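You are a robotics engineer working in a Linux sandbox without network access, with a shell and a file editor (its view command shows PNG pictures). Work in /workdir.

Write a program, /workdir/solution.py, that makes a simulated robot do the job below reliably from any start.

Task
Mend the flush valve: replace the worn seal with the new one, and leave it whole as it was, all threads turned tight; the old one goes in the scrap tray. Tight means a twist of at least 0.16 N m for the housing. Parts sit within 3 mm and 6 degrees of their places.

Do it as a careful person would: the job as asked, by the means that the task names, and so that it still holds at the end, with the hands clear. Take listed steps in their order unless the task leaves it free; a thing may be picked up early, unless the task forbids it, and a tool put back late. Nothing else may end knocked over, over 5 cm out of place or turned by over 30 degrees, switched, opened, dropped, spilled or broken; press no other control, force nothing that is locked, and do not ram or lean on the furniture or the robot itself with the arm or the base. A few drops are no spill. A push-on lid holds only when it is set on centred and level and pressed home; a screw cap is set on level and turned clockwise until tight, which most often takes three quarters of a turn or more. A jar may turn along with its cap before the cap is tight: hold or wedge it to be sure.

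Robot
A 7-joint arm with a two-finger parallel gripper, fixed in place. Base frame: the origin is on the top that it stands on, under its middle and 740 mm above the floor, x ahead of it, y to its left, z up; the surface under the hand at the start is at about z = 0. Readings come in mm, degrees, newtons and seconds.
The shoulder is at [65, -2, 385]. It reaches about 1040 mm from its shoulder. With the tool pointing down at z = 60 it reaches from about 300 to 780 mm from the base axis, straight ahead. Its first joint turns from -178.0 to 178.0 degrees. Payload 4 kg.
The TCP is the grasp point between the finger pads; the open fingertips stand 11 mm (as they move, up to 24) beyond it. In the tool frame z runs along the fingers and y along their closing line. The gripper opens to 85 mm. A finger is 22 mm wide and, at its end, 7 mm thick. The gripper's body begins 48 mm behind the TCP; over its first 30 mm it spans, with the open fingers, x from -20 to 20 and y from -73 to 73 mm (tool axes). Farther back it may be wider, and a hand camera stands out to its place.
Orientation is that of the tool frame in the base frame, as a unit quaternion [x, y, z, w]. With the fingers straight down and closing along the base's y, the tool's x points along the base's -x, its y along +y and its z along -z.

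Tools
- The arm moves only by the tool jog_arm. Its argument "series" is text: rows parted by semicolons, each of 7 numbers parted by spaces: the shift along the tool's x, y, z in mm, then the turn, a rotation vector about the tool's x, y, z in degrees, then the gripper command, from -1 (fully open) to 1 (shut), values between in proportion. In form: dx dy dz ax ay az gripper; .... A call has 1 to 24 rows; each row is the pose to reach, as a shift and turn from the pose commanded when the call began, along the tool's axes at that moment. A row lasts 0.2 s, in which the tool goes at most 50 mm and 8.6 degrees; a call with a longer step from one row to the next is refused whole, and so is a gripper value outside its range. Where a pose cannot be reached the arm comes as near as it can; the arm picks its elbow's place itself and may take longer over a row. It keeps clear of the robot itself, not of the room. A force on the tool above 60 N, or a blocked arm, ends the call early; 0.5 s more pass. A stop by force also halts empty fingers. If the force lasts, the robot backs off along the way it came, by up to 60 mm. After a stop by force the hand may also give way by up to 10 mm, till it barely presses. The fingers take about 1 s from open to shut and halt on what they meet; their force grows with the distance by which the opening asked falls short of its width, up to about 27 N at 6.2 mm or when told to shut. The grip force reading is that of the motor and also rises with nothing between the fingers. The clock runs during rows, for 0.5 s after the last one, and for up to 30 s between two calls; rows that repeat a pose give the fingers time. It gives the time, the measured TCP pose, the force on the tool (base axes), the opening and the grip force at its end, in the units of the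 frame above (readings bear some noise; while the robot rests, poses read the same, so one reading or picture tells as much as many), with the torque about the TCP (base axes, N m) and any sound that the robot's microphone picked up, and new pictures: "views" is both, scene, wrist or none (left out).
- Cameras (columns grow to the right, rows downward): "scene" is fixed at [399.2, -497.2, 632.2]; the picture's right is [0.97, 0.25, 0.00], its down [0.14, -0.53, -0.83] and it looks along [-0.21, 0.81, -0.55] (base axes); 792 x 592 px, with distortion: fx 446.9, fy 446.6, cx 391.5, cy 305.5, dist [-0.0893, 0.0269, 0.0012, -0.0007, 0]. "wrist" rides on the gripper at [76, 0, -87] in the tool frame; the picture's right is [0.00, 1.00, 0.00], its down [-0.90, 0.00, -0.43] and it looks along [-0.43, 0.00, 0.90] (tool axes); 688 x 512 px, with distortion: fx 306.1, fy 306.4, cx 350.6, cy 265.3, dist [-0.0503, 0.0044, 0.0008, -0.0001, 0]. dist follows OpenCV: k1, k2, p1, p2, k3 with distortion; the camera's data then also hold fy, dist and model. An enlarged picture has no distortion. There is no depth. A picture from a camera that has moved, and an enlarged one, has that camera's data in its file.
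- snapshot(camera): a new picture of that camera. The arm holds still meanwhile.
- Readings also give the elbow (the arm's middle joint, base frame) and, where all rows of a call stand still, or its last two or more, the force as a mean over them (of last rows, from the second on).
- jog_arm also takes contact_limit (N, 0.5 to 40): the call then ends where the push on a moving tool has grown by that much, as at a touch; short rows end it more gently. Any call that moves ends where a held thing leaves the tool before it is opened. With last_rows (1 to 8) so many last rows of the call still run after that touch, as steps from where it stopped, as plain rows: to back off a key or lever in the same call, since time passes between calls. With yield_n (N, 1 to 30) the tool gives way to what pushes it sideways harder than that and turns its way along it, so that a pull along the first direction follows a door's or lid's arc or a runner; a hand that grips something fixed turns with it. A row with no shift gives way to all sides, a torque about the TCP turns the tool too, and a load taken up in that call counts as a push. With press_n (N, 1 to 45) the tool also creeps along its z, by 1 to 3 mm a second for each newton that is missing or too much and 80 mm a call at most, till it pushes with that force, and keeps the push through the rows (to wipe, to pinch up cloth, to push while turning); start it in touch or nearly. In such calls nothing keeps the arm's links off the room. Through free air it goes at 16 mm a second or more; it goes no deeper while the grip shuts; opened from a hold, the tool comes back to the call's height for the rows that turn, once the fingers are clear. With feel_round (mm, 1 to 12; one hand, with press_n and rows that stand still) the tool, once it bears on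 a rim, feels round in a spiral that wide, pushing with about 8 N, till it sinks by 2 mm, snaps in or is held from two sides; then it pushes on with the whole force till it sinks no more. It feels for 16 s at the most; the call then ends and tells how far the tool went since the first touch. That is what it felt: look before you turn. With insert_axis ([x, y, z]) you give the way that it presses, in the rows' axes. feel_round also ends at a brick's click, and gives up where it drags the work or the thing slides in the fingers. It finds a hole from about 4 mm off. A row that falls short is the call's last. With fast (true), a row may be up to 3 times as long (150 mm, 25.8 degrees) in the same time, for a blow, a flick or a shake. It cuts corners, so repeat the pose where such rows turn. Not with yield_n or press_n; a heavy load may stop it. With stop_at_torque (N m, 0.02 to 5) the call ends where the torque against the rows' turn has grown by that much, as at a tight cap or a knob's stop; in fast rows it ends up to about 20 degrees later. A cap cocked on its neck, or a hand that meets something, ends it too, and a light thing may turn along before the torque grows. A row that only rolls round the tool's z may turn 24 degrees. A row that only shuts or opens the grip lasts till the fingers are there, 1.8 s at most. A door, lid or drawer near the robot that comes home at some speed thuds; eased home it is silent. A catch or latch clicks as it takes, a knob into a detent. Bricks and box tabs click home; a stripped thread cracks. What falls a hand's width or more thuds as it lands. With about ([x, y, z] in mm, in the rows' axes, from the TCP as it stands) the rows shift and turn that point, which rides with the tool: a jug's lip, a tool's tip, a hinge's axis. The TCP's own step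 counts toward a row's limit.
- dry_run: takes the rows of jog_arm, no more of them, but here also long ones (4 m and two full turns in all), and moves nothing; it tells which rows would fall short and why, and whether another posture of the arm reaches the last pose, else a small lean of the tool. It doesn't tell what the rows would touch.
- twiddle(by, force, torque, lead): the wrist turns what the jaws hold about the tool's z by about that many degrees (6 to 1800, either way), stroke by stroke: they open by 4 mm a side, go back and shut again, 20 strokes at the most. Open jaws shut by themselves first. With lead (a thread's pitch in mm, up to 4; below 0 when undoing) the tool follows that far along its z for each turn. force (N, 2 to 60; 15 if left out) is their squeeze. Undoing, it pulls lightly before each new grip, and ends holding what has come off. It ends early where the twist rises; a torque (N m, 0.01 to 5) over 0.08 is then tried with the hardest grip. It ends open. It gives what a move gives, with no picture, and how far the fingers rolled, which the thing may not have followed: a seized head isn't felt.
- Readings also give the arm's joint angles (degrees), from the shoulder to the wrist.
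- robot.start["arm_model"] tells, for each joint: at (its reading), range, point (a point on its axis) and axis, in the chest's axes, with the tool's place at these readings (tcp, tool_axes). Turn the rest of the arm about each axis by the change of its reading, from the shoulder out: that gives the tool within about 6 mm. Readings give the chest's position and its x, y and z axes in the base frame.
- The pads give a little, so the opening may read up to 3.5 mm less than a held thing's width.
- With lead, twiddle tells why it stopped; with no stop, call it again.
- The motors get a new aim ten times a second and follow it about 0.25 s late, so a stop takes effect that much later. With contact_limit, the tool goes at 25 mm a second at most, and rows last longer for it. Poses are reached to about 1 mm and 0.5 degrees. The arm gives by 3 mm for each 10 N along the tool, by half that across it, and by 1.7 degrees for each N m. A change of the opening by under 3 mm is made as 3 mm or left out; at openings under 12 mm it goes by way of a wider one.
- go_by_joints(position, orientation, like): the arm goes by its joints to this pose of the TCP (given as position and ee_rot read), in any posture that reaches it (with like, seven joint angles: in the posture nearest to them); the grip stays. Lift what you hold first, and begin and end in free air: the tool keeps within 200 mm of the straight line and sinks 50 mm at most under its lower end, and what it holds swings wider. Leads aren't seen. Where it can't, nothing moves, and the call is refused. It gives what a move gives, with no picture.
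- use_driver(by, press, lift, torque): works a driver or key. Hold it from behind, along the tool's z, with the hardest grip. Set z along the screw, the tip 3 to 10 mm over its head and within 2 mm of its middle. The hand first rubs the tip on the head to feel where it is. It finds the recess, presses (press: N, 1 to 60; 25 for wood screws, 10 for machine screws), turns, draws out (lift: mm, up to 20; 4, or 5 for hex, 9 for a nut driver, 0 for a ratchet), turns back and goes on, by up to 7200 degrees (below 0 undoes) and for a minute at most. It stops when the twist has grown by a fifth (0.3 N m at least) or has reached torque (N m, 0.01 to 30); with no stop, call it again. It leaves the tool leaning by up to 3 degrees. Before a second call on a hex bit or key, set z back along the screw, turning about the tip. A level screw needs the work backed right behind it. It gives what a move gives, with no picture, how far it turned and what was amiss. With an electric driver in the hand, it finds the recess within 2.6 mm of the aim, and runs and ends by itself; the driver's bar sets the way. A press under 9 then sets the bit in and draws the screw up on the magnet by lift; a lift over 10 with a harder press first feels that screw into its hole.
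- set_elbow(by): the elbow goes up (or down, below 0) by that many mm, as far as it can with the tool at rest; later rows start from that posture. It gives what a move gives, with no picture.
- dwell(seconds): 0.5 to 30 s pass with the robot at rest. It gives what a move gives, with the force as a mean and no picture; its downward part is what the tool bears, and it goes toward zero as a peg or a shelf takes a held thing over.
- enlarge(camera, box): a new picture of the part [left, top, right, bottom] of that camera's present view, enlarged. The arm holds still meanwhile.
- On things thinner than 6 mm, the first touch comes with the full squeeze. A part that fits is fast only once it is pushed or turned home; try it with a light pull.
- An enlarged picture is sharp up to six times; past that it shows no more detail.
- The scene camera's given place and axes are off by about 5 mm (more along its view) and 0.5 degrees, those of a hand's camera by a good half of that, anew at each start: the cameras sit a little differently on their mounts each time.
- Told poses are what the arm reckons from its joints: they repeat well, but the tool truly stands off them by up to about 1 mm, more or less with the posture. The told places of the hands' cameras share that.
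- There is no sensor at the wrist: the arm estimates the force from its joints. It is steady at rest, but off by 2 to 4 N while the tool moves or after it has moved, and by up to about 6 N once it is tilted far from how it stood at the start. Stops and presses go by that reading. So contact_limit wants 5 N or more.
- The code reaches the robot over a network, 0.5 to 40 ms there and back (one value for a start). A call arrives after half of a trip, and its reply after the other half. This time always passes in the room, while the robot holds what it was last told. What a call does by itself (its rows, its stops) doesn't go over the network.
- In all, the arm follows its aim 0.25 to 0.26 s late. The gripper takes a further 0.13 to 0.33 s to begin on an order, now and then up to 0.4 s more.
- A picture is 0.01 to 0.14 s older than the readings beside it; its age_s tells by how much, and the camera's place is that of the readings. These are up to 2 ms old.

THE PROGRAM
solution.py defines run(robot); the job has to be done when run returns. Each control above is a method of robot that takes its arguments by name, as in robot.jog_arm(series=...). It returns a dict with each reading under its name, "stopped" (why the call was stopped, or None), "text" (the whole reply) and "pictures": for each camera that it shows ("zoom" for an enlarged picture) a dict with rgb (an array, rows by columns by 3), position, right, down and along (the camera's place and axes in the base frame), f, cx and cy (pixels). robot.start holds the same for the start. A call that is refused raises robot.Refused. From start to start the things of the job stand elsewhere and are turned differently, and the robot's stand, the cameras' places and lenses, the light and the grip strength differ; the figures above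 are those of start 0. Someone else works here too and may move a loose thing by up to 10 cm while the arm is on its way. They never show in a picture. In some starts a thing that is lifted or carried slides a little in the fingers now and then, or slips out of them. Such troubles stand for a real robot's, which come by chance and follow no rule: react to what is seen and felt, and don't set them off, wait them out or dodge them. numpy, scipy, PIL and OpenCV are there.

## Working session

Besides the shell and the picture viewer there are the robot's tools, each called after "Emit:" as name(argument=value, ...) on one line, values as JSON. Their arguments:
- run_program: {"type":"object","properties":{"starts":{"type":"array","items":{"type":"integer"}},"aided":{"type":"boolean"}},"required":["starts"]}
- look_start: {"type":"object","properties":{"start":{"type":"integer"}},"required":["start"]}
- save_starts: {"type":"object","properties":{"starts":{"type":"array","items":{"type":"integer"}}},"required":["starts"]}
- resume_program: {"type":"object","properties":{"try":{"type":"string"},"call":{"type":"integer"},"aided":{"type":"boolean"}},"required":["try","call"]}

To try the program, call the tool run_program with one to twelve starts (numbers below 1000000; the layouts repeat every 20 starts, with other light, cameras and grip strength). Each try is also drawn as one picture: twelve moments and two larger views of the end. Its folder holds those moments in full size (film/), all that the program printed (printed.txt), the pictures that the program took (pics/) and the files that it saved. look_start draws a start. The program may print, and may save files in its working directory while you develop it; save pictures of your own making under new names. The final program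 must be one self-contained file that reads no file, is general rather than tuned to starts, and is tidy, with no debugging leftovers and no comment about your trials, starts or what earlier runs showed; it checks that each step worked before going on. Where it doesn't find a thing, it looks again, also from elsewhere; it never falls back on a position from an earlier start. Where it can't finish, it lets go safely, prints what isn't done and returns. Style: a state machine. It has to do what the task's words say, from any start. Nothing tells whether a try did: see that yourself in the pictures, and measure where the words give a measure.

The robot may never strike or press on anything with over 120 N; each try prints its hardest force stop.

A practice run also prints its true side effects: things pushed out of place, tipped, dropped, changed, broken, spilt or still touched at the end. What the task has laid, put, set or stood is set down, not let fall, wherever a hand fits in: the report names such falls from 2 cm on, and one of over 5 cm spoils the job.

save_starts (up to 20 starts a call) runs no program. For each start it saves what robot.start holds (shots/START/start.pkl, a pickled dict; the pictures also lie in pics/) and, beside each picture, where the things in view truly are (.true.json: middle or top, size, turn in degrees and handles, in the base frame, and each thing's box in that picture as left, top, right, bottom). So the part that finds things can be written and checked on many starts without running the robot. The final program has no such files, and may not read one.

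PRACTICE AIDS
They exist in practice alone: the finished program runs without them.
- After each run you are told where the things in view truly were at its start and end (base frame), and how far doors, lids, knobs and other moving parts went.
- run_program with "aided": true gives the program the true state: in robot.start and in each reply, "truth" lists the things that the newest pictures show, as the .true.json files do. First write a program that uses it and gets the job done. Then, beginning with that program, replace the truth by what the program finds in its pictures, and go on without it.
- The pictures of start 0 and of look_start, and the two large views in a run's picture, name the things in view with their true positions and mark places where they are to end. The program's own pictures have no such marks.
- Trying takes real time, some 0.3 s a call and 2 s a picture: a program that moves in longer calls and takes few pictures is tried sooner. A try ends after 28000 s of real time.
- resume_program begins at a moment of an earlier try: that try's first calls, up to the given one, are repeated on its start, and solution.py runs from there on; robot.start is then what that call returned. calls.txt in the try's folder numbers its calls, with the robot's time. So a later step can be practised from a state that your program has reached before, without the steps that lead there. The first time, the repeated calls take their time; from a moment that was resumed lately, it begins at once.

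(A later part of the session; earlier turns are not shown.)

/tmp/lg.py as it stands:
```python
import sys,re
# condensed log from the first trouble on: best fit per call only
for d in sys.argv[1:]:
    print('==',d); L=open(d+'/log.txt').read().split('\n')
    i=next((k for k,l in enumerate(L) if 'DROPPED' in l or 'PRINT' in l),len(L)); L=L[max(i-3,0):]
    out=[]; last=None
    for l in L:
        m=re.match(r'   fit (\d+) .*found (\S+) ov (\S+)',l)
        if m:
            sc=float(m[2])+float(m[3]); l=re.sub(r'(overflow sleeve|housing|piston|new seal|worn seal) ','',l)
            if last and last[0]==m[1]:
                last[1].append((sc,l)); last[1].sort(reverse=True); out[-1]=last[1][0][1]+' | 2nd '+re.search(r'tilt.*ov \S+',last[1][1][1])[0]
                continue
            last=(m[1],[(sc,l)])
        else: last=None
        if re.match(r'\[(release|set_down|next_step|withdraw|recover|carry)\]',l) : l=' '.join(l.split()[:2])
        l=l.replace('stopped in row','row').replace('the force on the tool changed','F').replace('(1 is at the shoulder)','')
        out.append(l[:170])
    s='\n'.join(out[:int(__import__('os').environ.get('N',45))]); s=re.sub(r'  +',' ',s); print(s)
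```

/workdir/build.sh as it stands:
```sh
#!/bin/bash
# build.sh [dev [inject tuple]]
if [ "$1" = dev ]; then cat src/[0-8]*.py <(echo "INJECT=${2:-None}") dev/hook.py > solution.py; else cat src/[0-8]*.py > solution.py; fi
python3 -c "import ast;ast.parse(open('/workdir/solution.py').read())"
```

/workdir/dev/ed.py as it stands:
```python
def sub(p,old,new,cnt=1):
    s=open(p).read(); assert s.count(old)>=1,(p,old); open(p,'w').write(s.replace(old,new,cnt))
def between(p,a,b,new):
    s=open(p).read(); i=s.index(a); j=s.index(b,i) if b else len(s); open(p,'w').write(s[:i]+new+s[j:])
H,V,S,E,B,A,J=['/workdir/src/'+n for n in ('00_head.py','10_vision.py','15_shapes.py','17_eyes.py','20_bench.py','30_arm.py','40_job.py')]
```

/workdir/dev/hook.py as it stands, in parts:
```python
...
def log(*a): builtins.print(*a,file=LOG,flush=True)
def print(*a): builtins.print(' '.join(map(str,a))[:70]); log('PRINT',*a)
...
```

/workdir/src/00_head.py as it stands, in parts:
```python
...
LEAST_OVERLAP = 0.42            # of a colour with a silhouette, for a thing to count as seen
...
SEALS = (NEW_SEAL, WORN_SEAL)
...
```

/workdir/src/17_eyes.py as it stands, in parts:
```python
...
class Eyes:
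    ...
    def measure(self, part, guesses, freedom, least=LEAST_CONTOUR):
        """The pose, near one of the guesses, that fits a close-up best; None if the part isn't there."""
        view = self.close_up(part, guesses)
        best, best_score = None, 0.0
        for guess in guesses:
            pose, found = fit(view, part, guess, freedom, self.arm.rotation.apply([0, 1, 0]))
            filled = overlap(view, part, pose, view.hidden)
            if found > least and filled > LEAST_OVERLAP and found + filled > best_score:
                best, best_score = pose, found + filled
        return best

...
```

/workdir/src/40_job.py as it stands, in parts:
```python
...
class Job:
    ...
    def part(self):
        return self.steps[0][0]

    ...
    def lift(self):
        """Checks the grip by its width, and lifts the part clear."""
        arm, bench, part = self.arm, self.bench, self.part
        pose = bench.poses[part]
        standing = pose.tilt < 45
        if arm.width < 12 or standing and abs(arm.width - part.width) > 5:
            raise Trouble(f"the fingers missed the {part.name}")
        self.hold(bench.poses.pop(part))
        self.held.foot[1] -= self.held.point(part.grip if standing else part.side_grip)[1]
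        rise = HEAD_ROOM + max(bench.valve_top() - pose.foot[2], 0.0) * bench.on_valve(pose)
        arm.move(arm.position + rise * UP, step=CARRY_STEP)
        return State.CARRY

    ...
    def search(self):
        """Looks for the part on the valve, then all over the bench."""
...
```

View /workdir/pics/a.png

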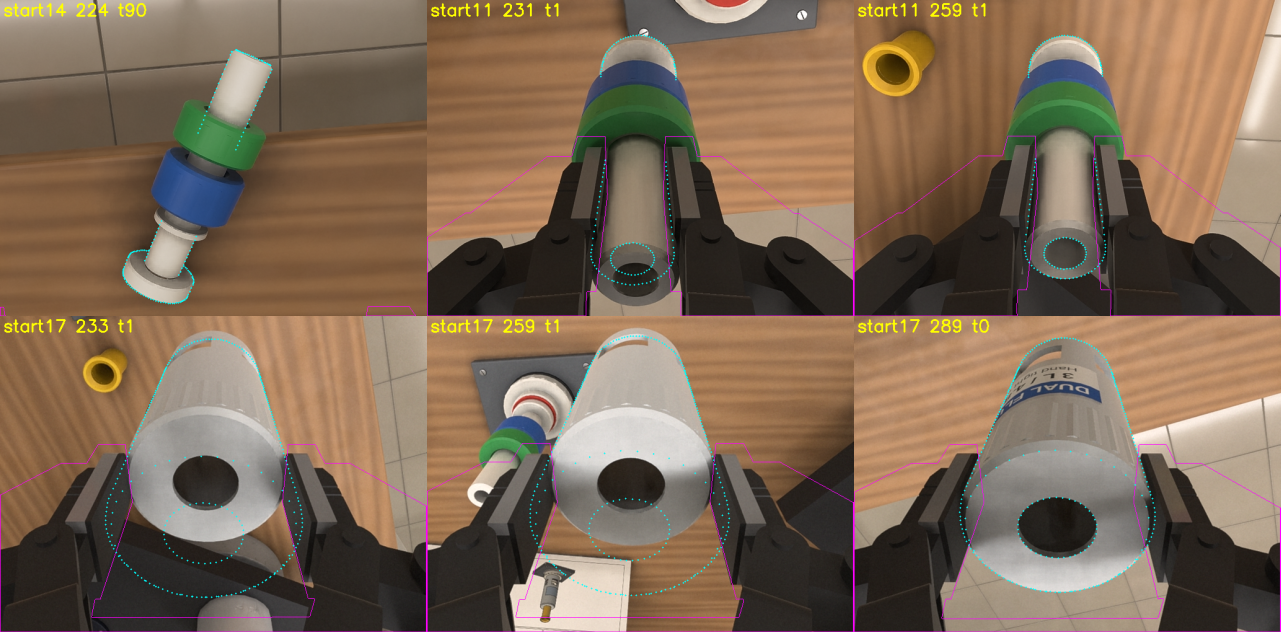

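```bash
cd /workdir; cat > /tmp/e.py <<'EOF'
exec(open('/workdir/dev/ed.py').read())
sub(E,'''        best, best_score = None, 0.0
''','''        best, best_score = None, least + LEAST_OVERLAP
''')
sub(E,'''filled > LEAST_OVERLAP and found + filled''','''filled > LEAST_OVERLAP / 2 and found + filled''')
sub(J,'''        if arm.width < 12 or standing and abs(arm.width - part.width) > 5:
''','''        width_known = standing or pose.tilt < 120 and part not in SEALS
        if arm.width < 12 or width_known and abs(arm.width - part.width) > 5:
''')
EOF
python3 /tmp/e.py; ./build.sh dev "(0,[5,6,7],(0.1,1.0))"
```

```text
(no output)
```

Emit:
run_program(starts=[14,1,6,19])

```text
start 14: the program ran to its end; ended at 450 s after 342 calls; force stops 0; side effects: none; picture: runs/037_start14/film.png
truly, at the start (base frame, mm): new seal middle [720.0, 92.0, 7.0], turned 126.0 degrees; piston middle [500.0, 105.0, 115.0], turned 0.0 degrees; overflow sleeve middle [500.0, 105.0, 174.0], turned 0.0 degrees; housing middle [500.0, 105.0, 90.0], turned 0.0 degrees; worn seal middle [500.0, 105.0, 49.0], turned 0.0 degrees; scrap top [847.0, 34.0, 4.0], turned 61.0 degrees; leaflet middle [603.0, 386.0, 133.0], turned -2.0 degrees
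truly, at the end (base frame, mm): new seal middle [499.0, 105.0, 49.0], turned 127.0 degrees; piston middle [500.0, 104.0, 115.0], turned -4.0 degrees; overflow sleeve middle [500.0, 105.0, 174.0], turned 1.0 degrees; housing middle [500.0, 105.0, 90.0], turned 10.0 degrees; worn seal middle [843.0, 43.0, 11.0], turned 5.0 degrees; scrap top [847.0, 34.0, 4.0], turned 61.0 degrees; leaflet middle [603.0, 386.0, 133.0], turned -2.0 degrees
DROPPED piston [544.3  68.4 205.1]
carry: injected

start 1: the program ran to its end; ended at 424 s after 337 calls; force stops 0; side effects: none; picture: runs/037_start1/film.png
truly, at the start (base frame, mm): new seal middle [538.0, 28.0, 7.0], turned -84.0 degrees; piston middle [400.0, 105.0, 115.0], turned 0.0 degrees; overflow sleeve middle [400.0, 105.0, 174.0], turned 0.0 degrees; housing middle [400.0, 105.0, 90.0], turned 0.0 degrees; worn seal middle [400.0, 105.0, 49.0], turned 0.0 degrees; scrap top [731.0, 80.0, 4.0], turned 31.0 degrees
truly, at the end (base frame, mm): piston middle [400.0, 104.0, 115.0], turned 0.0 degrees; overflow sleeve middle [400.0, 105.0, 174.0], turned 4.0 degrees; housing middle [400.0, 105.0, 90.0], turned 12.0 degrees; worn seal middle [737.0, 82.0, 11.0], turned -7.0 degrees; scrap top [731.0, 80.0, 4.0], turned 31.0 degrees; leaflet middle [493.0, 367.0, 133.0], turned -10.0 degrees
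DROPPED overflow sleeve [485.6 144.8 232.2]
carry: injected

start 6: the program ran to its end; ended at 399 s after 293 calls; force stops 0; side effects: fv overflow on the floor; picture: runs/037_start6/film.png
truly, at the start (base frame, mm): new seal middle [675.0, -53.0, 7.0], turned 51.0 degrees; piston middle [550.0, 105.0, 115.0], turned 0.0 degrees; overflow sleeve middle [550.0, 105.0, 174.0], turned 0.0 degrees; housing middle [550.0, 105.0, 90.0], turned 0.0 degrees; worn seal middle [550.0, 105.0, 49.0], turned 0.0 degrees; scrap top [805.0, 7.0, 4.0], turned 167.0 degrees
truly, at the end (base frame, mm): new seal middle [550.0, 105.0, 49.0], turned 51.0 degrees; piston middle [549.0, 105.0, 115.0], turned 0.0 degrees; green float middle [550.0, 106.0, 126.0], turned 1.0 degrees; housing middle [550.0, 105.0, 90.0], turned 9.0 degrees; worn seal middle [814.0, 7.0, 11.0], turned -25.0 degrees; scrap top [806.0, 7.0, 4.0], turned 167.0 degrees; leaflet middle [669.0, 290.0, 133.0], turned -6.0 degrees
DROPPED overflow sleeve [456.2 101.1 232.4]
carry: injected
The overflow sleeve is nowhere to be seen.
Not done: overflow sleeve on the valve

start 19: the program ran to its end; ended at 462 s after 359 calls; force stops 0; side effects: none; picture: runs/037_start19/film.png
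truly, at the start (base frame, mm): new seal middle [591.0, -119.0, 7.0], turned 40.0 degrees; piston middle [450.0, 5.0, 115.0], turned 0.0 degrees; overflow sleeve middle [450.0, 5.0, 174.0], turned 0.0 degrees; housing middle [450.0, 5.0, 90.0], turned 0.0 degrees; worn seal middle [450.0, 5.0, 49.0], turned 0.0 degrees; scrap top [741.0, -149.0, 4.0], turned 2.0 degrees
truly, at the end (base frame, mm): new seal middle [449.0, 5.0, 49.0], turned 40.0 degrees; piston middle [449.0, 5.0, 115.0], turned 0.0 degrees; overflow sleeve middle [450.0, 5.0, 174.0], turned 171.0 degrees; housing middle [450.0, 5.0, 90.0], turned 12.0 degrees; worn seal middle [748.0, -143.0, 11.0], turned -13.0 degrees; scrap top [743.0, -149.0, 4.0], turned 2.0 degrees; leaflet middle [511.0, 252.0, 133.0], turned -18.0 degrees
DROPPED overflow sleeve [542.9   8.8 231.9]
carry: injected
carry: the overflow sleeve has shifted in the fingers
```

```bash
cd /workdir; ./build.sh dev
```

```text
(no output)
```

Emit:
run_program(starts=[32,33,34,35,36,37,38,39,40,41,42,43])

```text
start 32: the program ran to its end; ended at 373 s after 276 calls; force stops 0; side effects: none; picture: runs/038_start32/film.png
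truly, at the start (base frame, mm): new seal middle [715.0, -52.0, 7.0], turned -129.0 degrees; piston middle [550.0, 55.0, 115.0], turned 0.0 degrees; overflow sleeve middle [550.0, 55.0, 174.0], turned 0.0 degrees; housing middle [550.0, 55.0, 90.0], turned 0.0 degrees; worn seal middle [550.0, 55.0, 49.0], turned 0.0 degrees; scrap top [865.0, 57.0, 4.0], turned -22.0 degrees
truly, at the end (base frame, mm): new seal middle [550.0, 55.0, 49.0], turned -131.0 degrees; piston middle [549.0, 55.0, 115.0], turned -3.0 degrees; overflow sleeve middle [550.0, 55.0, 174.0], turned 0.0 degrees; housing middle [550.0, 55.0, 90.0], turned 9.0 degrees; worn seal middle [857.0, 64.0, 11.0], turned 13.0 degrees; scrap top [865.0, 58.0, 4.0], turned -22.0 degrees; leaflet middle [586.0, 359.0, 133.0], turned 11.0 degrees; scrap tray middle [865.0, 58.0, 13.0], turned -22.0 degrees

start 33: the program ran to its end; ended at 460 s after 356 calls; force stops 0; side effects: none; picture: runs/038_start33/film.png
truly, at the start (base frame, mm): new seal middle [439.0, -30.0, 7.0], turned -53.0 degrees; piston middle [450.0, 105.0, 115.0], turned 0.0 degrees; overflow sleeve middle [450.0, 105.0, 174.0], turned 0.0 degrees; housing middle [450.0, 105.0, 90.0], turned 0.0 degrees; worn seal middle [450.0, 105.0, 49.0], turned 0.0 degrees; scrap top [670.0, 80.0, 4.0], turned -95.0 degrees
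truly, at the end (base frame, mm): new seal middle [450.0, 104.0, 49.0], turned -54.0 degrees; piston middle [449.0, 105.0, 115.0], turned 1.0 degrees; overflow sleeve middle [450.0, 105.0, 174.0], turned 42.0 degrees; housing middle [450.0, 105.0, 90.0], turned 38.0 degrees; worn seal middle [664.0, 78.0, 11.0], turned 24.0 degrees; scrap top [671.0, 80.0, 4.0], turned -95.0 degrees; scrap tray middle [671.0, 80.0, 13.0], turned -95.0 degrees; leaflet middle [662.0, 377.0, 133.0], turned -10.0 degrees
lift: the part slipped out of the fingers
lift: the fingers missed the overflow sleeve

start 34: the program ran to its end; ended at 361 s after 287 calls; force stops 0; side effects: none; picture: runs/038_start34/film.png
truly, at the start (base frame, mm): new seal middle [720.0, 92.0, 7.0], turned 126.0 degrees; piston middle [500.0, 105.0, 115.0], turned 0.0 degrees; overflow sleeve middle [500.0, 105.0, 174.0], turned 0.0 degrees; housing middle [500.0, 105.0, 90.0], turned 0.0 degrees; worn seal middle [500.0, 105.0, 49.0], turned 0.0 degrees; scrap top [847.0, 34.0, 4.0], turned 61.0 degrees; leaflet middle [603.0, 386.0, 133.0], turned -2.0 degrees
truly, at the end (base frame, mm): new seal middle [500.0, 105.0, 49.0], turned 126.0 degrees; piston middle [500.0, 105.0, 115.0], turned 0.0 degrees; overflow sleeve middle [501.0, 105.0, 174.0], turned 0.0 degrees; housing middle [500.0, 105.0, 90.0], turned 50.0 degrees; worn seal middle [836.0, 35.0, 11.0], turned 8.0 degrees; scrap top [847.0, 34.0, 4.0], turned 61.0 degrees; leaflet middle [603.0, 386.0, 133.0], turned -2.0 degrees

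start 35: the program ran to its end; ended at 455 s after 332 calls; force stops 0; side effects: none; picture: runs/038_start35/film.png
truly, at the start (base frame, mm): new seal middle [722.0, 16.0, 7.0], turned -63.0 degrees; piston middle [550.0, 5.0, 115.0], turned 0.0 degrees; overflow sleeve middle [550.0, 5.0, 174.0], turned 0.0 degrees; housing middle [550.0, 5.0, 90.0], turned 0.0 degrees; worn seal middle [550.0, 5.0, 49.0], turned 0.0 degrees; scrap top [761.0, -117.0, 4.0], turned -30.0 degrees
truly, at the end (base frame, mm): new seal middle [550.0, 5.0, 49.0], turned -72.0 degrees; piston middle [549.0, 5.0, 115.0], turned -1.0 degrees; overflow sleeve middle [550.0, 4.0, 174.0], turned -2.0 degrees; housing middle [550.0, 5.0, 90.0], turned 102.0 degrees; worn seal middle [764.0, -115.0, 11.0], turned -150.0 degrees; scrap top [761.0, -117.0, 4.0], turned -30.0 degrees; scrap tray middle [761.0, -117.0, 13.0], turned -30.0 degrees; leaflet middle [691.0, 300.0, 133.0], turned -3.0 degrees
insert: the piston doesn't go home

start 36: the program ran to its end; ended at 470 s after 364 calls; force stops 0; side effects: none; picture: runs/038_start36/film.png
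truly, at the start (base frame, mm): new seal middle [550.0, -94.0, 7.0], turned -35.0 degrees; piston middle [500.0, 55.0, 115.0], turned 0.0 degrees; overflow sleeve middle [500.0, 55.0, 174.0], turned 0.0 degrees; housing middle [500.0, 55.0, 90.0], turned 0.0 degrees; worn seal middle [500.0, 55.0, 49.0], turned 0.0 degrees; scrap top [709.0, -43.0, 4.0], turned 27.0 degrees; leaflet middle [600.0, 261.0, 133.0], turned -4.0 degrees
truly, at the end (base frame, mm): new seal middle [499.0, 55.0, 49.0], turned -34.0 degrees; piston middle [500.0, 54.0, 115.0], turned 1.0 degrees; overflow sleeve middle [500.0, 55.0, 174.0], turned -16.0 degrees; housing middle [500.0, 55.0, 90.0], turned 12.0 degrees; worn seal middle [709.0, -39.0, 11.0], turned -13.0 degrees; scrap top [710.0, -43.0, 4.0], turned 27.0 degrees; leaflet middle [600.0, 261.0, 133.0], turned -4.0 degrees; scrap tray middle [710.0, -43.0, 13.0], turned 27.0 degrees
carry: the part slipped out of the fingers

start 37: the program ran to its end; ended at 391 s after 289 calls; force stops 0; side effects: none; picture: runs/038_start37/film.png
truly, at the start (base frame, mm): new seal middle [374.0, 511.0, 7.0], turned 133.0 degrees; piston middle [385.0, 322.0, 115.0], turned 45.0 degrees; overflow sleeve middle [385.0, 322.0, 174.0], turned 45.0 degrees; housing middle [385.0, 322.0, 90.0], turned 45.0 degrees; worn seal middle [385.0, 322.0, 49.0], turned 45.0 degrees; scrap top [548.0, 486.0, 4.0], turned -163.0 degrees; leaflet middle [259.0, 646.0, 133.0], turned 35.0 degrees
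truly, at the end (base frame, mm): new seal middle [385.0, 322.0, 49.0], turned 133.0 degrees; piston middle [385.0, 321.0, 115.0], turned 45.0 degrees; overflow sleeve middle [385.0, 321.0, 174.0], turned 45.0 degrees; housing middle [385.0, 322.0, 90.0], turned 57.0 degrees; worn seal middle [551.0, 489.0, 11.0], turned 53.0 degrees; scrap top [548.0, 487.0, 4.0], turned -163.0 degrees; scrap tray middle [548.0, 487.0, 13.0], turned -163.0 degrees; leaflet middle [259.0, 646.0, 133.0], turned 35.0 degrees

start 38: the program ran to its end; ended at 387 s after 289 calls; force stops 0; side effects: none; picture: runs/038_start38/film.png
truly, at the start (base frame, mm): new seal middle [452.0, -16.0, 7.0], turned 164.0 degrees; piston middle [500.0, 105.0, 115.0], turned 0.0 degrees; overflow sleeve middle [500.0, 105.0, 174.0], turned 0.0 degrees; housing middle [500.0, 105.0, 90.0], turned 0.0 degrees; worn seal middle [500.0, 105.0, 49.0], turned 0.0 degrees; scrap top [665.0, 122.0, 4.0], turned -27.0 degrees; leaflet middle [530.0, 389.0, 133.0], turned -2.0 degrees; scrap tray middle [665.0, 122.0, 13.0], turned -27.0 degrees
truly, at the end (base frame, mm): new seal middle [500.0, 105.0, 49.0], turned 164.0 degrees; piston middle [500.0, 105.0, 115.0], turned 0.0 degrees; overflow sleeve middle [501.0, 105.0, 174.0], turned 0.0 degrees; housing middle [500.0, 105.0, 90.0], turned 70.0 degrees; worn seal middle [673.0, 117.0, 11.0], turned -1.0 degrees; scrap top [666.0, 123.0, 4.0], turned -27.0 degrees; scrap tray middle [666.0, 123.0, 13.0], turned -27.0 degrees; leaflet middle [530.0, 389.0, 133.0], turned -2.0 degrees

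start 39: the program ran to its end; ended at 372 s after 285 calls; force stops 0; side effects: none; picture: runs/038_start39/film.png
truly, at the start (base frame, mm): new seal middle [591.0, -119.0, 7.0], turned 40.0 degrees; piston middle [450.0, 5.0, 115.0], turned 0.0 degrees; overflow sleeve middle [450.0, 5.0, 174.0], turned 0.0 degrees; housing middle [450.0, 5.0, 90.0], turned 0.0 degrees; worn seal middle [450.0, 5.0, 49.0], turned 0.0 degrees; scrap top [741.0, -149.0, 4.0], turned 2.0 degrees
truly, at the end (base frame, mm): new seal middle [450.0, 5.0, 49.0], turned 39.0 degrees; piston middle [450.0, 4.0, 115.0], turned 0.0 degrees; overflow sleeve middle [450.0, 5.0, 174.0], turned 0.0 degrees; housing middle [450.0, 5.0, 90.0], turned 11.0 degrees; worn seal middle [749.0, -148.0, 11.0], turned -11.0 degrees; scrap top [743.0, -149.0, 4.0], turned 2.0 degrees; leaflet middle [511.0, 252.0, 133.0], turned -18.0 degrees

start 40: the program ran to its end; ended at 373 s after 275 calls; force stops 0; side effects: none; picture: runs/038_start40/film.png
truly, at the start (base frame, mm): new seal middle [538.0, 97.0, 7.0], turned -89.0 degrees; piston middle [400.0, 105.0, 115.0], turned 0.0 degrees; overflow sleeve middle [400.0, 105.0, 174.0], turned 0.0 degrees; housing middle [400.0, 105.0, 90.0], turned 0.0 degrees; worn seal middle [400.0, 105.0, 49.0], turned 0.0 degrees; scrap top [648.0, 123.0, 4.0], turned 166.0 degrees
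truly, at the end (base frame, mm): piston middle [400.0, 104.0, 115.0], turned 0.0 degrees; overflow sleeve middle [400.0, 104.0, 174.0], turned 0.0 degrees; housing middle [400.0, 105.0, 90.0], turned 11.0 degrees; worn seal middle [655.0, 120.0, 11.0], turned -4.0 degrees; scrap top [649.0, 123.0, 4.0], turned 166.0 degrees; scrap tray middle [649.0, 123.0, 13.0], turned 166.0 degrees; leaflet middle [572.0, 424.0, 133.0], turned 11.0 degrees

start 41: the program ran to its end; ended at 374 s after 290 calls; force stops 0; side effects: none; picture: runs/038_start41/film.png
truly, at the start (base frame, mm): new seal middle [538.0, 28.0, 7.0], turned -84.0 degrees; piston middle [400.0, 105.0, 115.0], turned 0.0 degrees; overflow sleeve middle [400.0, 105.0, 174.0], turned 0.0 degrees; housing middle [400.0, 105.0, 90.0], turned 0.0 degrees; worn seal middle [400.0, 105.0, 49.0], turned 0.0 degrees; scrap top [731.0, 80.0, 4.0], turned 31.0 degrees
truly, at the end (base frame, mm): new seal middle [400.0, 104.0, 49.0], turned -85.0 degrees; piston middle [399.0, 105.0, 115.0], turned 0.0 degrees; overflow sleeve middle [400.0, 104.0, 174.0], turned 0.0 degrees; housing middle [400.0, 105.0, 90.0], turned 72.0 degrees; worn seal middle [740.0, 82.0, 11.0], turned 37.0 degrees; scrap top [732.0, 80.0, 4.0], turned 31.0 degrees; leaflet middle [493.0, 367.0, 133.0], turned -10.0 degrees

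start 42: the program ran to its end; ended at 359 s after 280 calls; force stops 0; side effects: none; picture: runs/038_start42/film.png
truly, at the start (base frame, mm): new seal middle [485.0, 87.0, 7.0], turned 132.0 degrees; piston middle [350.0, 55.0, 115.0], turned 0.0 degrees; overflow sleeve middle [350.0, 55.0, 174.0], turned 0.0 degrees; housing middle [350.0, 55.0, 90.0], turned 0.0 degrees; worn seal middle [350.0, 55.0, 49.0], turned 0.0 degrees; scrap top [627.0, 153.0, 4.0], turned -26.0 degrees
truly, at the end (base frame, mm): piston middle [350.0, 54.0, 115.0], turned 0.0 degrees; overflow sleeve middle [350.0, 54.0, 174.0], turned 1.0 degrees; housing middle [350.0, 55.0, 90.0], turned 10.0 degrees; worn seal middle [632.0, 154.0, 11.0], turned 5.0 degrees; scrap top [628.0, 153.0, 4.0], turned -26.0 degrees; leaflet middle [411.0, 368.0, 133.0], turned -7.0 degrees; scrap tray middle [628.0, 153.0, 13.0], turned -26.0 degrees

start 43: the program ran to its end; ended at 381 s after 282 calls; force stops 0; side effects: none; picture: runs/038_start43/film.png
truly, at the start (base frame, mm): new seal middle [733.0, 7.0, 7.0], turned 179.0 degrees; piston middle [400.0, 55.0, 115.0], turned 0.0 degrees; overflow sleeve middle [400.0, 55.0, 174.0], turned 0.0 degrees; housing middle [400.0, 55.0, 90.0], turned 0.0 degrees; worn seal middle [400.0, 55.0, 49.0], turned 0.0 degrees; scrap top [609.0, 136.0, 4.0], turned 174.0 degrees
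truly, at the end (base frame, mm): new seal middle [400.0, 54.0, 49.0], turned 178.0 degrees; piston middle [400.0, 54.0, 115.0], turned 0.0 degrees; overflow sleeve middle [400.0, 55.0, 174.0], turned 0.0 degrees; housing middle [400.0, 55.0, 90.0], turned 10.0 degrees; worn seal middle [620.0, 138.0, 11.0], turned 4.0 degrees; scrap top [610.0, 136.0, 4.0], turned 174.0 degrees; scrap tray middle [610.0, 136.0, 13.0], turned 174.0 degrees; leaflet middle [454.0, 362.0, 133.0], turned 9.0 degrees
```

```bash
cd /workdir; for s in 32 34 35 38 41 33 43; do echo == $s; grep -E "twiddle|\[unscrew|\[tighten|\[lift.*housing|\[insert.*housing|\[release.*housing" runs/038_start$s/log.txt | cut -c1-190; done
```

```text
== 32
[unscrew] 56 t=58.0 housing [550.6  55.9 141.9] w 82.4 j7 -10.3
   twiddle 59 -340 -340.0 None [549.3, 56.2, 147.7] 72.0
[lift] 75 t=110.4 housing [550.4  56.8 160.9] w 57.9 j7 104.3
[release] 88 t=122.0 housing [670.6 129.5 112.6] w 57.9 j7 108.8
[lift] 221 t=263.5 housing [670.8 130.0 112.4] w 57.9 j7 -4.8
[insert] 229 t=268.8 housing [550.6  56.7 307.2] w 57.9 j7 1.0
[tighten] 235 t=279.4 housing [549.9  55.6 149.3] w 57.9 j7 -0.3
   twiddle 241 700 532.0 the twist at the wrist rose to the torque asked for [550.9, 57.4, 144.1] 72.0
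   twiddle 242 700 2.0 the twist at the wrist rose to the torque asked for [552.1, 58.3, 144.3] 72.0
[release] 242 t=341.1 housing [552.1  58.3 144.3] w 72.0 j7 -109.2
== 34
[unscrew] 58 t=57.5 housing [500.4 105.2 141.4] w 82.2 j7 3.0
   twiddle 63 -340 -340.0 None [499.6, 104.9, 145.5] 71.9
[lift] 79 t=111.3 housing [501.0 105.1 160.7] w 57.7 j7 103.8
[release] 92 t=122.6 housing [610.0  19.9 112.4] w 57.7 j7 154.1
[lift] 232 t=249.8 housing [609.7  19.9 112.1] w 58.0 j7 -0.5
[insert] 240 t=255.1 housing [499.9 106.0 308.2] w 58.0 j7 -12.6
[tighten] 246 t=265.9 housing [499.4 104.8 148.7] w 58.0 j7 -12.8
   twiddle 252 700 532.0 the twist at the wrist rose to the torque asked for [499.6, 105.0, 142.3] 71.9
   twiddle 253 700 1.0 the twist at the wrist rose to the torque asked for [499.6, 104.7, 142.6] 71.9
[release] 253 t=328.0 housing [499.6 104.7 142.6] w 71.9 j7 -101.0
== 35
[unscrew] 51 t=53.2 housing [549.3   5.3 141.8] w 82.3 j7 -0.3
   twiddle 56 -340 -340.0 None [550.6, 5.0, 146.9] 72.0
[lift] 83 t=124.3 housing [549.3   4.4 161.5] w 58.1 j7 -11.7
[release] 94 t=134.2 housing [641.2 -99.5 113.3] w 58.1 j7 -2.0
[lift] 276 t=344.3 housing [ 641.6 -100.4  113.2] w 58.1 j7 3.3
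[insert] 285 t=350.3 housing [550.7   4.8 309.1] w 58.1 j7 -8.1
[tighten] 291 t=361.0 housing [550.8   4.9 152.0] w 58.1 j7 -7.5
   twiddle 297 700 522.0 the twist at the wrist rose to the torque asked for [549.9, 5.2, 142.5] 72.0
   twiddle 298 700 1.0 the twist at the wrist rose to the torque asked for [549.6, 5.7, 142.6] 72.0
[release] 298 t=422.9 housing [549.6   5.7 142.6] w 72.0 j7 -103.6
== 38
[unscrew] 58 t=58.6 housing [498.3 103.9 141.3] w 82.5 j7 -5.7
   twiddle 63 -340 -340.0 None [499.2, 104.8, 147.3] 71.9
[lift] 85 t=125.5 housing [499.1 104.3 161.3] w 57.8 j7 -31.8
[release] 99 t=137.2 housing [599.9  10.5 119.1] w 57.8 j7 -19.2
[lift] 234 t=274.1 housing [600.3  10.9 111.7] w 58.1 j7 1.9
[insert] 242 t=279.4 housing [500.2 104.2 307.9] w 58.1 j7 -11.8
[tighten] 248 t=290.4 housing [499.7 104.5 148.0] w 58.1 j7 -11.6
   twiddle 252 700 531.0 the twist at the wrist rose to the torque asked for [500.1, 105.4, 142.8] 71.9
   twiddle 253 700 1.0 the twist at the wrist rose to the torque asked for [500.4, 105.4, 143.0] 71.9
[release] 253 t=351.1 housing [500.4 105.4 143.0] w 71.9 j7 -103.1
== 41
[unscrew] 61 t=63.7 housing [399.6 103.9 141.8] w 82.1 j7 -20.1
   twiddle 62 -340 -340.0 None [400.1, 104.5, 145.5] 72.4
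[lift] 85 t=127.4 housing [399.7 104.2 161.1] w 57.6 j7 -28.5
[release] 98 t=138.7 housing [360.1 -29.7 112.8] w 57.6 j7 0.6
[lift] 236 t=262.5 housing [360.6 -28.9 113.1] w 58.0 j7 3.6
[insert] 244 t=267.9 housing [400.5 104.5 307.9] w 58.0 j7 -23.0
[tighten] 250 t=278.3 housing [400.2 104.6 149.3] w 58.0 j7 -25.0
   twiddle 256 700 532.0 the twist at the wrist rose to the torque asked for [400.2, 104.1, 143.0] 72.0
   twiddle 257 700 2.0 the twist at the wrist rose to the torque asked for [400.0, 104.2, 142.9] 72.4
[release] 257 t=340.1 housing [400.0 104.2 142.9] w 72.4 j7 -101.2
== 33
[unscrew] 61 t=60.6 housing [450.2 104.9 142.4] w 82.0 j7 -5.1
   twiddle 66 -340 -340.0 None [450.1, 104.8, 146.4] 72.5
[lift] 82 t=114.1 housing [450.7 104.9 160.7] w 57.5 j7 103.9
[unscrew] 98 t=138.1 housing [452.2 109.0 179.9] w 82.5 j7 24.9
[lift] 107 t=150.2 housing [450.5 105.7 192.0] w 57.5 j7 -55.3
[release] 121 t=162.0 housing [571.3 178.9 115.9] w 57.5 j7 -58.0
[lift] 250 t=292.5 housing [569.3 179.0 112.0] w 58.0 j7 -4.7
[insert] 258 t=298.1 housing [448.9 105.3 307.8] w 58.0 j7 0.5
[tighten] 264 t=308.5 housing [449.3 104.9 148.3] w 58.0 j7 -1.6
   twiddle 270 700 541.0 the twist at the wrist rose to the torque asked for [450.7, 106.1, 143.0] 72.0
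   twiddle 271 700 1.0 the twist at the wrist rose to the torque asked for [451.3, 106.8, 143.2] 72.5
[release] 271 t=370.6 housing [451.3 106.8 143.2] w 72.5 j7 -103.1
== 43
[unscrew] 54 t=57.3 housing [399.6  55.4 142.2] w 82.3 j7 -2.5
   twiddle 59 -340 -340.0 None [400.6, 55.0, 146.5] 72.0
[lift] 75 t=111.5 housing [401.7  55.5 160.3] w 58.1 j7 104.4
[release] 87 t=122.5 housing [458.3 -70.5 112.8] w 58.1 j7 120.0
[lift] 227 t=267.1 housing [459.0 -70.3 112.3] w 58.1 j7 -0.4
[insert] 235 t=272.8 housing [400.1  55.8 307.4] w 58.1 j7 -19.9
[tighten] 241 t=283.3 housing [400.7  54.9 148.3] w 58.1 j7 -22.5
   twiddle 247 700 526.0 the twist at the wrist rose to the torque asked for [400.0, 54.6, 142.9] 72.0
   twiddle 248 700 2.0 the twist at the wrist rose to the torque asked for [399.9, 54.6, 142.7] 72.0
[release] 248 t=345.8 housing [399.9  54.6 142.7] w 72.0 j7 -91.8
```

```bash
cd /workdir; N=28 python3 /tmp/lg.py runs/038_start35 runs/038_start33; cat runs/038_start35/printed.txt | head; ls runs/038_start35
```

```text
== runs/038_start35
 fit 208 [550.4 4.2 151.5] moved [ 0.1 -0.1 -0.3] tilt 0.3 az -80 found 0.87 ov 0.85
[insert] 209 t=252.0 piston [549.6 4.6 203.3] w 22.1 j7 -9.1
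 ! 214 256.8 [548.9, 5.2, 169.8] row 6: F 22.1
PRINT insert: the piston doesn't go home
[recover] 218
[carry] 218
[set_down] 225
 ! 229 302.8 [669.3, 60.7, 123.7] row 13: F 22.1
[release] 229
[approach] 232 t=307.1 piston [668.9 60.6 183.6] w 85.2 j7 -16.4
 fit 236 [671.3 59.2 70.1] moved [-4.9 1.9 1.1] tilt 0.1 az -109 found 0.97 ov 0.85
[grasp] 236 t=309.2 piston [669.8 60.5 203.1] w 85.2 j7 -65.4
[lift] 245 t=318.6 piston [671.8 59.1 123.1] w 22.1 j7 -64.1
[carry] 246
 fit 249 [671.1 59.1 151.4] moved [-0.4 -0.1 -0.2] tilt 0.3 az -17 found 0.93 ov 0.89
 fit 252 [549.4 4.3 150.0] moved [ 0.2 -0.0 -0.1] tilt 0.2 az -108 found 0.93 ov 0.91
[insert] 253 t=322.7 piston [549.4 4.1 203.3] w 22.1 j7 -57.2
 ! 258 327.8 [549.6, 4.3, 168.7] row 7: F 22.1
[release] 258
[verify] 261 t=332.1 piston [549.6 4.6 228.7] w 85.2 j7 -58.1
 fit 262 [549.3 4.2 115.5] moved [-0.3 -0.2 0.5] tilt 0.0 az -142 found 0.99 ov 0.85
[next_step] 262
[approach] 262 t=332.1 housing [549.6 4.6 228.7] w 85.2 j7 -58.1
 fit 267 [ 640.6 -100.4 59.6] moved [-1.2 -1.1 0.1] tilt 0.1 az 163 found 0.92 ov 0.76
[grasp] 267 t=335.4 housing [640.2 -99.7 164.3] w 85.2 j7 3.0
[lift] 276 t=344.3 housing [ 641.6 -100.4 113.2] w 58.1 j7 3.3
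[carry] 277
 fit 280 [ 641.0 -100.6 254.4] moved [ 0.4 -0.3 -2.2] tilt 0.3 az 162 found 0.97 ov 0.81
== runs/038_start33
 twiddle 66 -340 -340.0 None [450.1, 104.8, 146.4] 72.5
[lift] 82 t=114.1 housing [450.7 104.9 160.7] w 57.5 j7 103.9
 ! 83 116.0 [451.3, 105.1, 254.5] row 6: the held thing left the tool; the commanded pose is now the measured one 11.5
PRINT lift: the part slipped out of the fingers
[recover] 83
[search] 86 t=118.8 housing [451.3 105.1 254.3] w 85.2 j7 113.2
 fit 88 [449.7 104.6 127.3] moved [-0.6 -0.5 13.8] tilt 5.3 az 54 found 0.81 ov 0.72 | 2nd tilt 5.3 az 53 found 0.80 ov 0.72
[approach] 88 t=127.6 housing [450.1 105.0 244.9] w 85.2 j7 -8.9
[grasp] 90 t=130.5 housing [450.0 104.5 231.6] w 85.2 j7 53.0
[unscrew] 98 t=138.1 housing [452.2 109.0 179.9] w 82.5 j7 24.9
[lift] 107 t=150.2 housing [450.5 105.7 192.0] w 57.5 j7 -55.3
[carry] 108
 fit 110 [451.6 105.0 252.0] moved [ 0.8 -0.4 -3.6] tilt 2.0 az 128 found 0.98 ov 0.79
 fit 115 [569.7 180.2 68.3] moved [-0.1 0.4 -0.1] tilt 1.9 az 129 found 0.97 ov 0.81
[set_down] 116
 ! 121 162.0 [571.3, 178.9, 115.9] row 4: F 57.5
[release] 121
[verify] 124 t=165.6 housing [570.8 178.7 163.8] w 85.2 j7 -58.6
 fit 125 [570.0 179.4 59.6] moved [-0.6 -0.5 -0.1] tilt 0.1 az -59 found 0.90 ov 0.85
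[next_step] 125
[approach] 125 t=165.6 piston [570.8 178.7 163.8] w 85.2 j7 -58.6
[grasp] 128 t=168.6 piston [450.2 105.5 228.9] w 85.2 j7 -6.2
[lift] 134 t=175.2 piston [450.4 104.5 168.0] w 22.0 j7 -7.7
[carry] 135
 fit 137 [449.8 105.1 150.7] moved [-0.6 0.4 -0.6] tilt 0.8 az -41 found 0.68 ov 0.80
 fit 141 [380.2 220.1 80.7] moved [ 0.9 -0.6 0.6] tilt 0.2 az -22 found 0.97 ov 0.74
[set_down] 142
 ! 147 184.0 [379.4, 220.5, 121.9] row 5: F 22.0
insert: the piston doesn't go home
bench.pkl
calls.txt
film
film.png
fits.pkl
log.txt
pics
printed.txt
solution.py
```

```bash
cd /workdir; grep -n -A14 -E "^\[insert\].*new seal" runs/038_start35/log.txt | cut -c1-170; grep -B12 "PRINT" runs/038_start35/log.txt | cut -c1-170; sed -n 208,220p runs/038_start35/calls.txt | cut -c1-260
```

```text
66:[insert] 178 t=209.7 new seal [549.2   4.9 111.4] w 16.1 j7 -42.0
67-[release] 183 t=231.8 new seal [548.5   5.5  70.9] w 18.7 j7 -41.1
68-[verify] 186 t=235.9 new seal [541.2   5.7 109.5] w 85.2 j7 -43.2
69-   fit 187 new seal [549.4   4.3  48.4] moved [-0.2 -0.1 -0.1] tilt 0.1 az -80 found 0.83 ov 0.89
70-[next_step] 187 t=235.9 new seal [541.2   5.7 109.5] w 85.2 j7 -43.2
71-[approach] 187 t=235.9 piston [541.2   5.7 109.5] w 85.2 j7 -43.2
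72-   fit 192 piston [ 480.3 -111.5   69.2] moved [-4.4  1.0  0.2] tilt 0.0 az 142 found 0.98 ov 0.84
73-[grasp] 192 t=238.8 piston [ 481.1 -111.0  183.4] w 85.2 j7 6.8
74-[lift] 201 t=247.9 piston [ 479.7 -111.5  121.3] w 22.1 j7 7.6
75-[carry] 202 t=248.6 piston [ 478.9 -111.4  133.7] w 22.1 j7 7.5
76-   fit 205 piston [ 480.0 -111.4  151.6] moved [ 0.0 -0.1  0.6] tilt 0.3 az -83 found 0.95 ov 0.78
77-   fit 208 piston [550.4   4.2 151.5] moved [ 0.1 -0.1 -0.3] tilt 0.3 az -80 found 0.87 ov 0.85
78-[insert] 209 t=252.0 piston [549.6   4.6 203.3] w 22.1 j7 -9.1
79-   ! 214 256.8 [548.9, 5.2, 169.8] stopped in row 6: F  22.1
80-PRINT insert: the piston doesn't go home
[verify] 186 t=235.9 new seal [541.2   5.7 109.5] w 85.2 j7 -43.2
   fit 187 new seal [549.4   4.3  48.4] moved [-0.2 -0.1 -0.1] tilt 0.1 az -80 found 0.83 ov 0.89
[next_step] 187 t=235.9 new seal [541.2   5.7 109.5] w 85.2 j7 -43.2
[approach] 187 t=235.9 piston [541.2   5.7 109.5] w 85.2 j7 -43.2
   fit 192 piston [ 480.3 -111.5   69.2] moved [-4.4  1.0  0.2] tilt 0.0 az 142 found 0.98 ov 0.84
[grasp] 192 t=238.8 piston [ 481.1 -111.0  183.4] w 85.2 j7 6.8
[lift] 201 t=247.9 piston [ 479.7 -111.5  121.3] w 22.1 j7 7.6
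[carry] 202 t=248.6 piston [ 478.9 -111.4  133.7] w 22.1 j7 7.5
   fit 205 piston [ 480.0 -111.4  151.6] moved [ 0.0 -0.1  0.6] tilt 0.3 az -83 found 0.95 ov 0.78
   fit 208 piston [550.4   4.2 151.5] moved [ 0.1 -0.1 -0.3] tilt 0.3 az -80 found 0.87 ov 0.85
[insert] 209 t=252.0 piston [549.6   4.6 203.3] w 22.1 j7 -9.1
   ! 214 256.8 [548.9, 5.2, 169.8] stopped in row 6: F  22.1
PRINT insert: the piston doesn't go home
208 252.0 s enlarge
209 252.1 s snapshot
210 252.8 s jog_arm
211 253.5 s jog_arm
212 254.2 s jog_arm
213 254.9 s jog_arm
214 256.8 s jog_arm
215 257.5 s jog_arm
216 274.6 s jog_arm
217 275.3 s jog_arm
218 292.0 s jog_arm
219 292.2 s dry_run
220 293.6 s jog_arm
```

```bash
cd /workdir; cat > /tmp/ins.py <<'EOF'
import sys,re,glob
import numpy as np
H={'piston':(46+69),'housing':(36+59.5),'overflow sleeve':149+25}
for part in H:
    out=[]
    for d in sorted(sum((glob.glob(a) for a in sys.argv[1:]),[])):
        L=open(d+'/log.txt').read().split('\n')
        for i,l in enumerate(L):
            if l.startswith('[insert]') and part in l:
                zt=float(re.search(r'\[\s*\S+\s+\S+\s+(\S+)\] w',l)[1]); zf=float(re.search(r'\[\s*\S+\s+\S+\s+(\S+)\] moved',L[i-1])[1])
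                nx=next(x for x in L[i+1:] if x.startswith('['))
                z=float(re.search(r'\[\s*\S+\s+\S+\s+(\S+)\] w',nx)[1]); dt=float(re.search(r't=(\S+)',nx)[1])-float(re.search(r't=(\S+)',l)[1])
                out.append('%s:%.1f(%.0fs)'%(d.split('start')[1],z-(zt-zf)-H[part],dt))
    print(part,' '.join(out))
EOF
python3 /tmp/ins.py 'runs/03[678]_*'
```

```text
piston 0:0.9(4s) 11:0.0(4s) 17:0.5(5s) 5:0.1(5s) 8:-0.4(4s) 1:0.5(5s) 14:-0.1(3s) 19:0.5(3s) 6:0.1(5s) 32:0.4(5s) 33:0.2(5s) 34:-0.1(5s) 35:2.9(40s) 35:0.4(5s) 36:0.5(5s) 37:1.0(6s) 38:0.1(5s) 39:1.0(5s) 40:0.0(3s) 41:0.6(5s) 42:-0.2(5s) 43:0.5(5s)
housing 0:0.8(11s) 11:0.5(10s) 17:0.1(10s) 5:0.2(11s) 8:0.6(10s) 1:0.3(11s) 14:0.0(11s) 19:0.7(9s) 6:0.3(10s) 32:1.0(11s) 33:0.4(10s) 34:0.3(11s) 35:0.8(11s) 36:0.6(10s) 37:1.3(11s) 38:0.2(11s) 39:0.7(10s) 40:0.2(9s) 41:0.6(10s) 42:0.5(11s) 43:0.7(10s)
overflow sleeve 0:-0.2(4s) 11:-0.5(6s) 17:-0.4(6s) 5:-0.7(6s) 8:-0.9(4s) 1:-0.2(4s) 14:-0.6(6s) 19:-0.4(6s) 32:-0.1(5s) 33:-0.8(6s) 34:-0.2(4s) 35:0.1(6s) 36:-0.5(6s) 37:0.3(6s) 38:-0.4(6s) 39:0.3(6s) 40:-0.7(6s) 41:-0.2(6s) 42:0.1(6s) 43:-0.5(4s)
```

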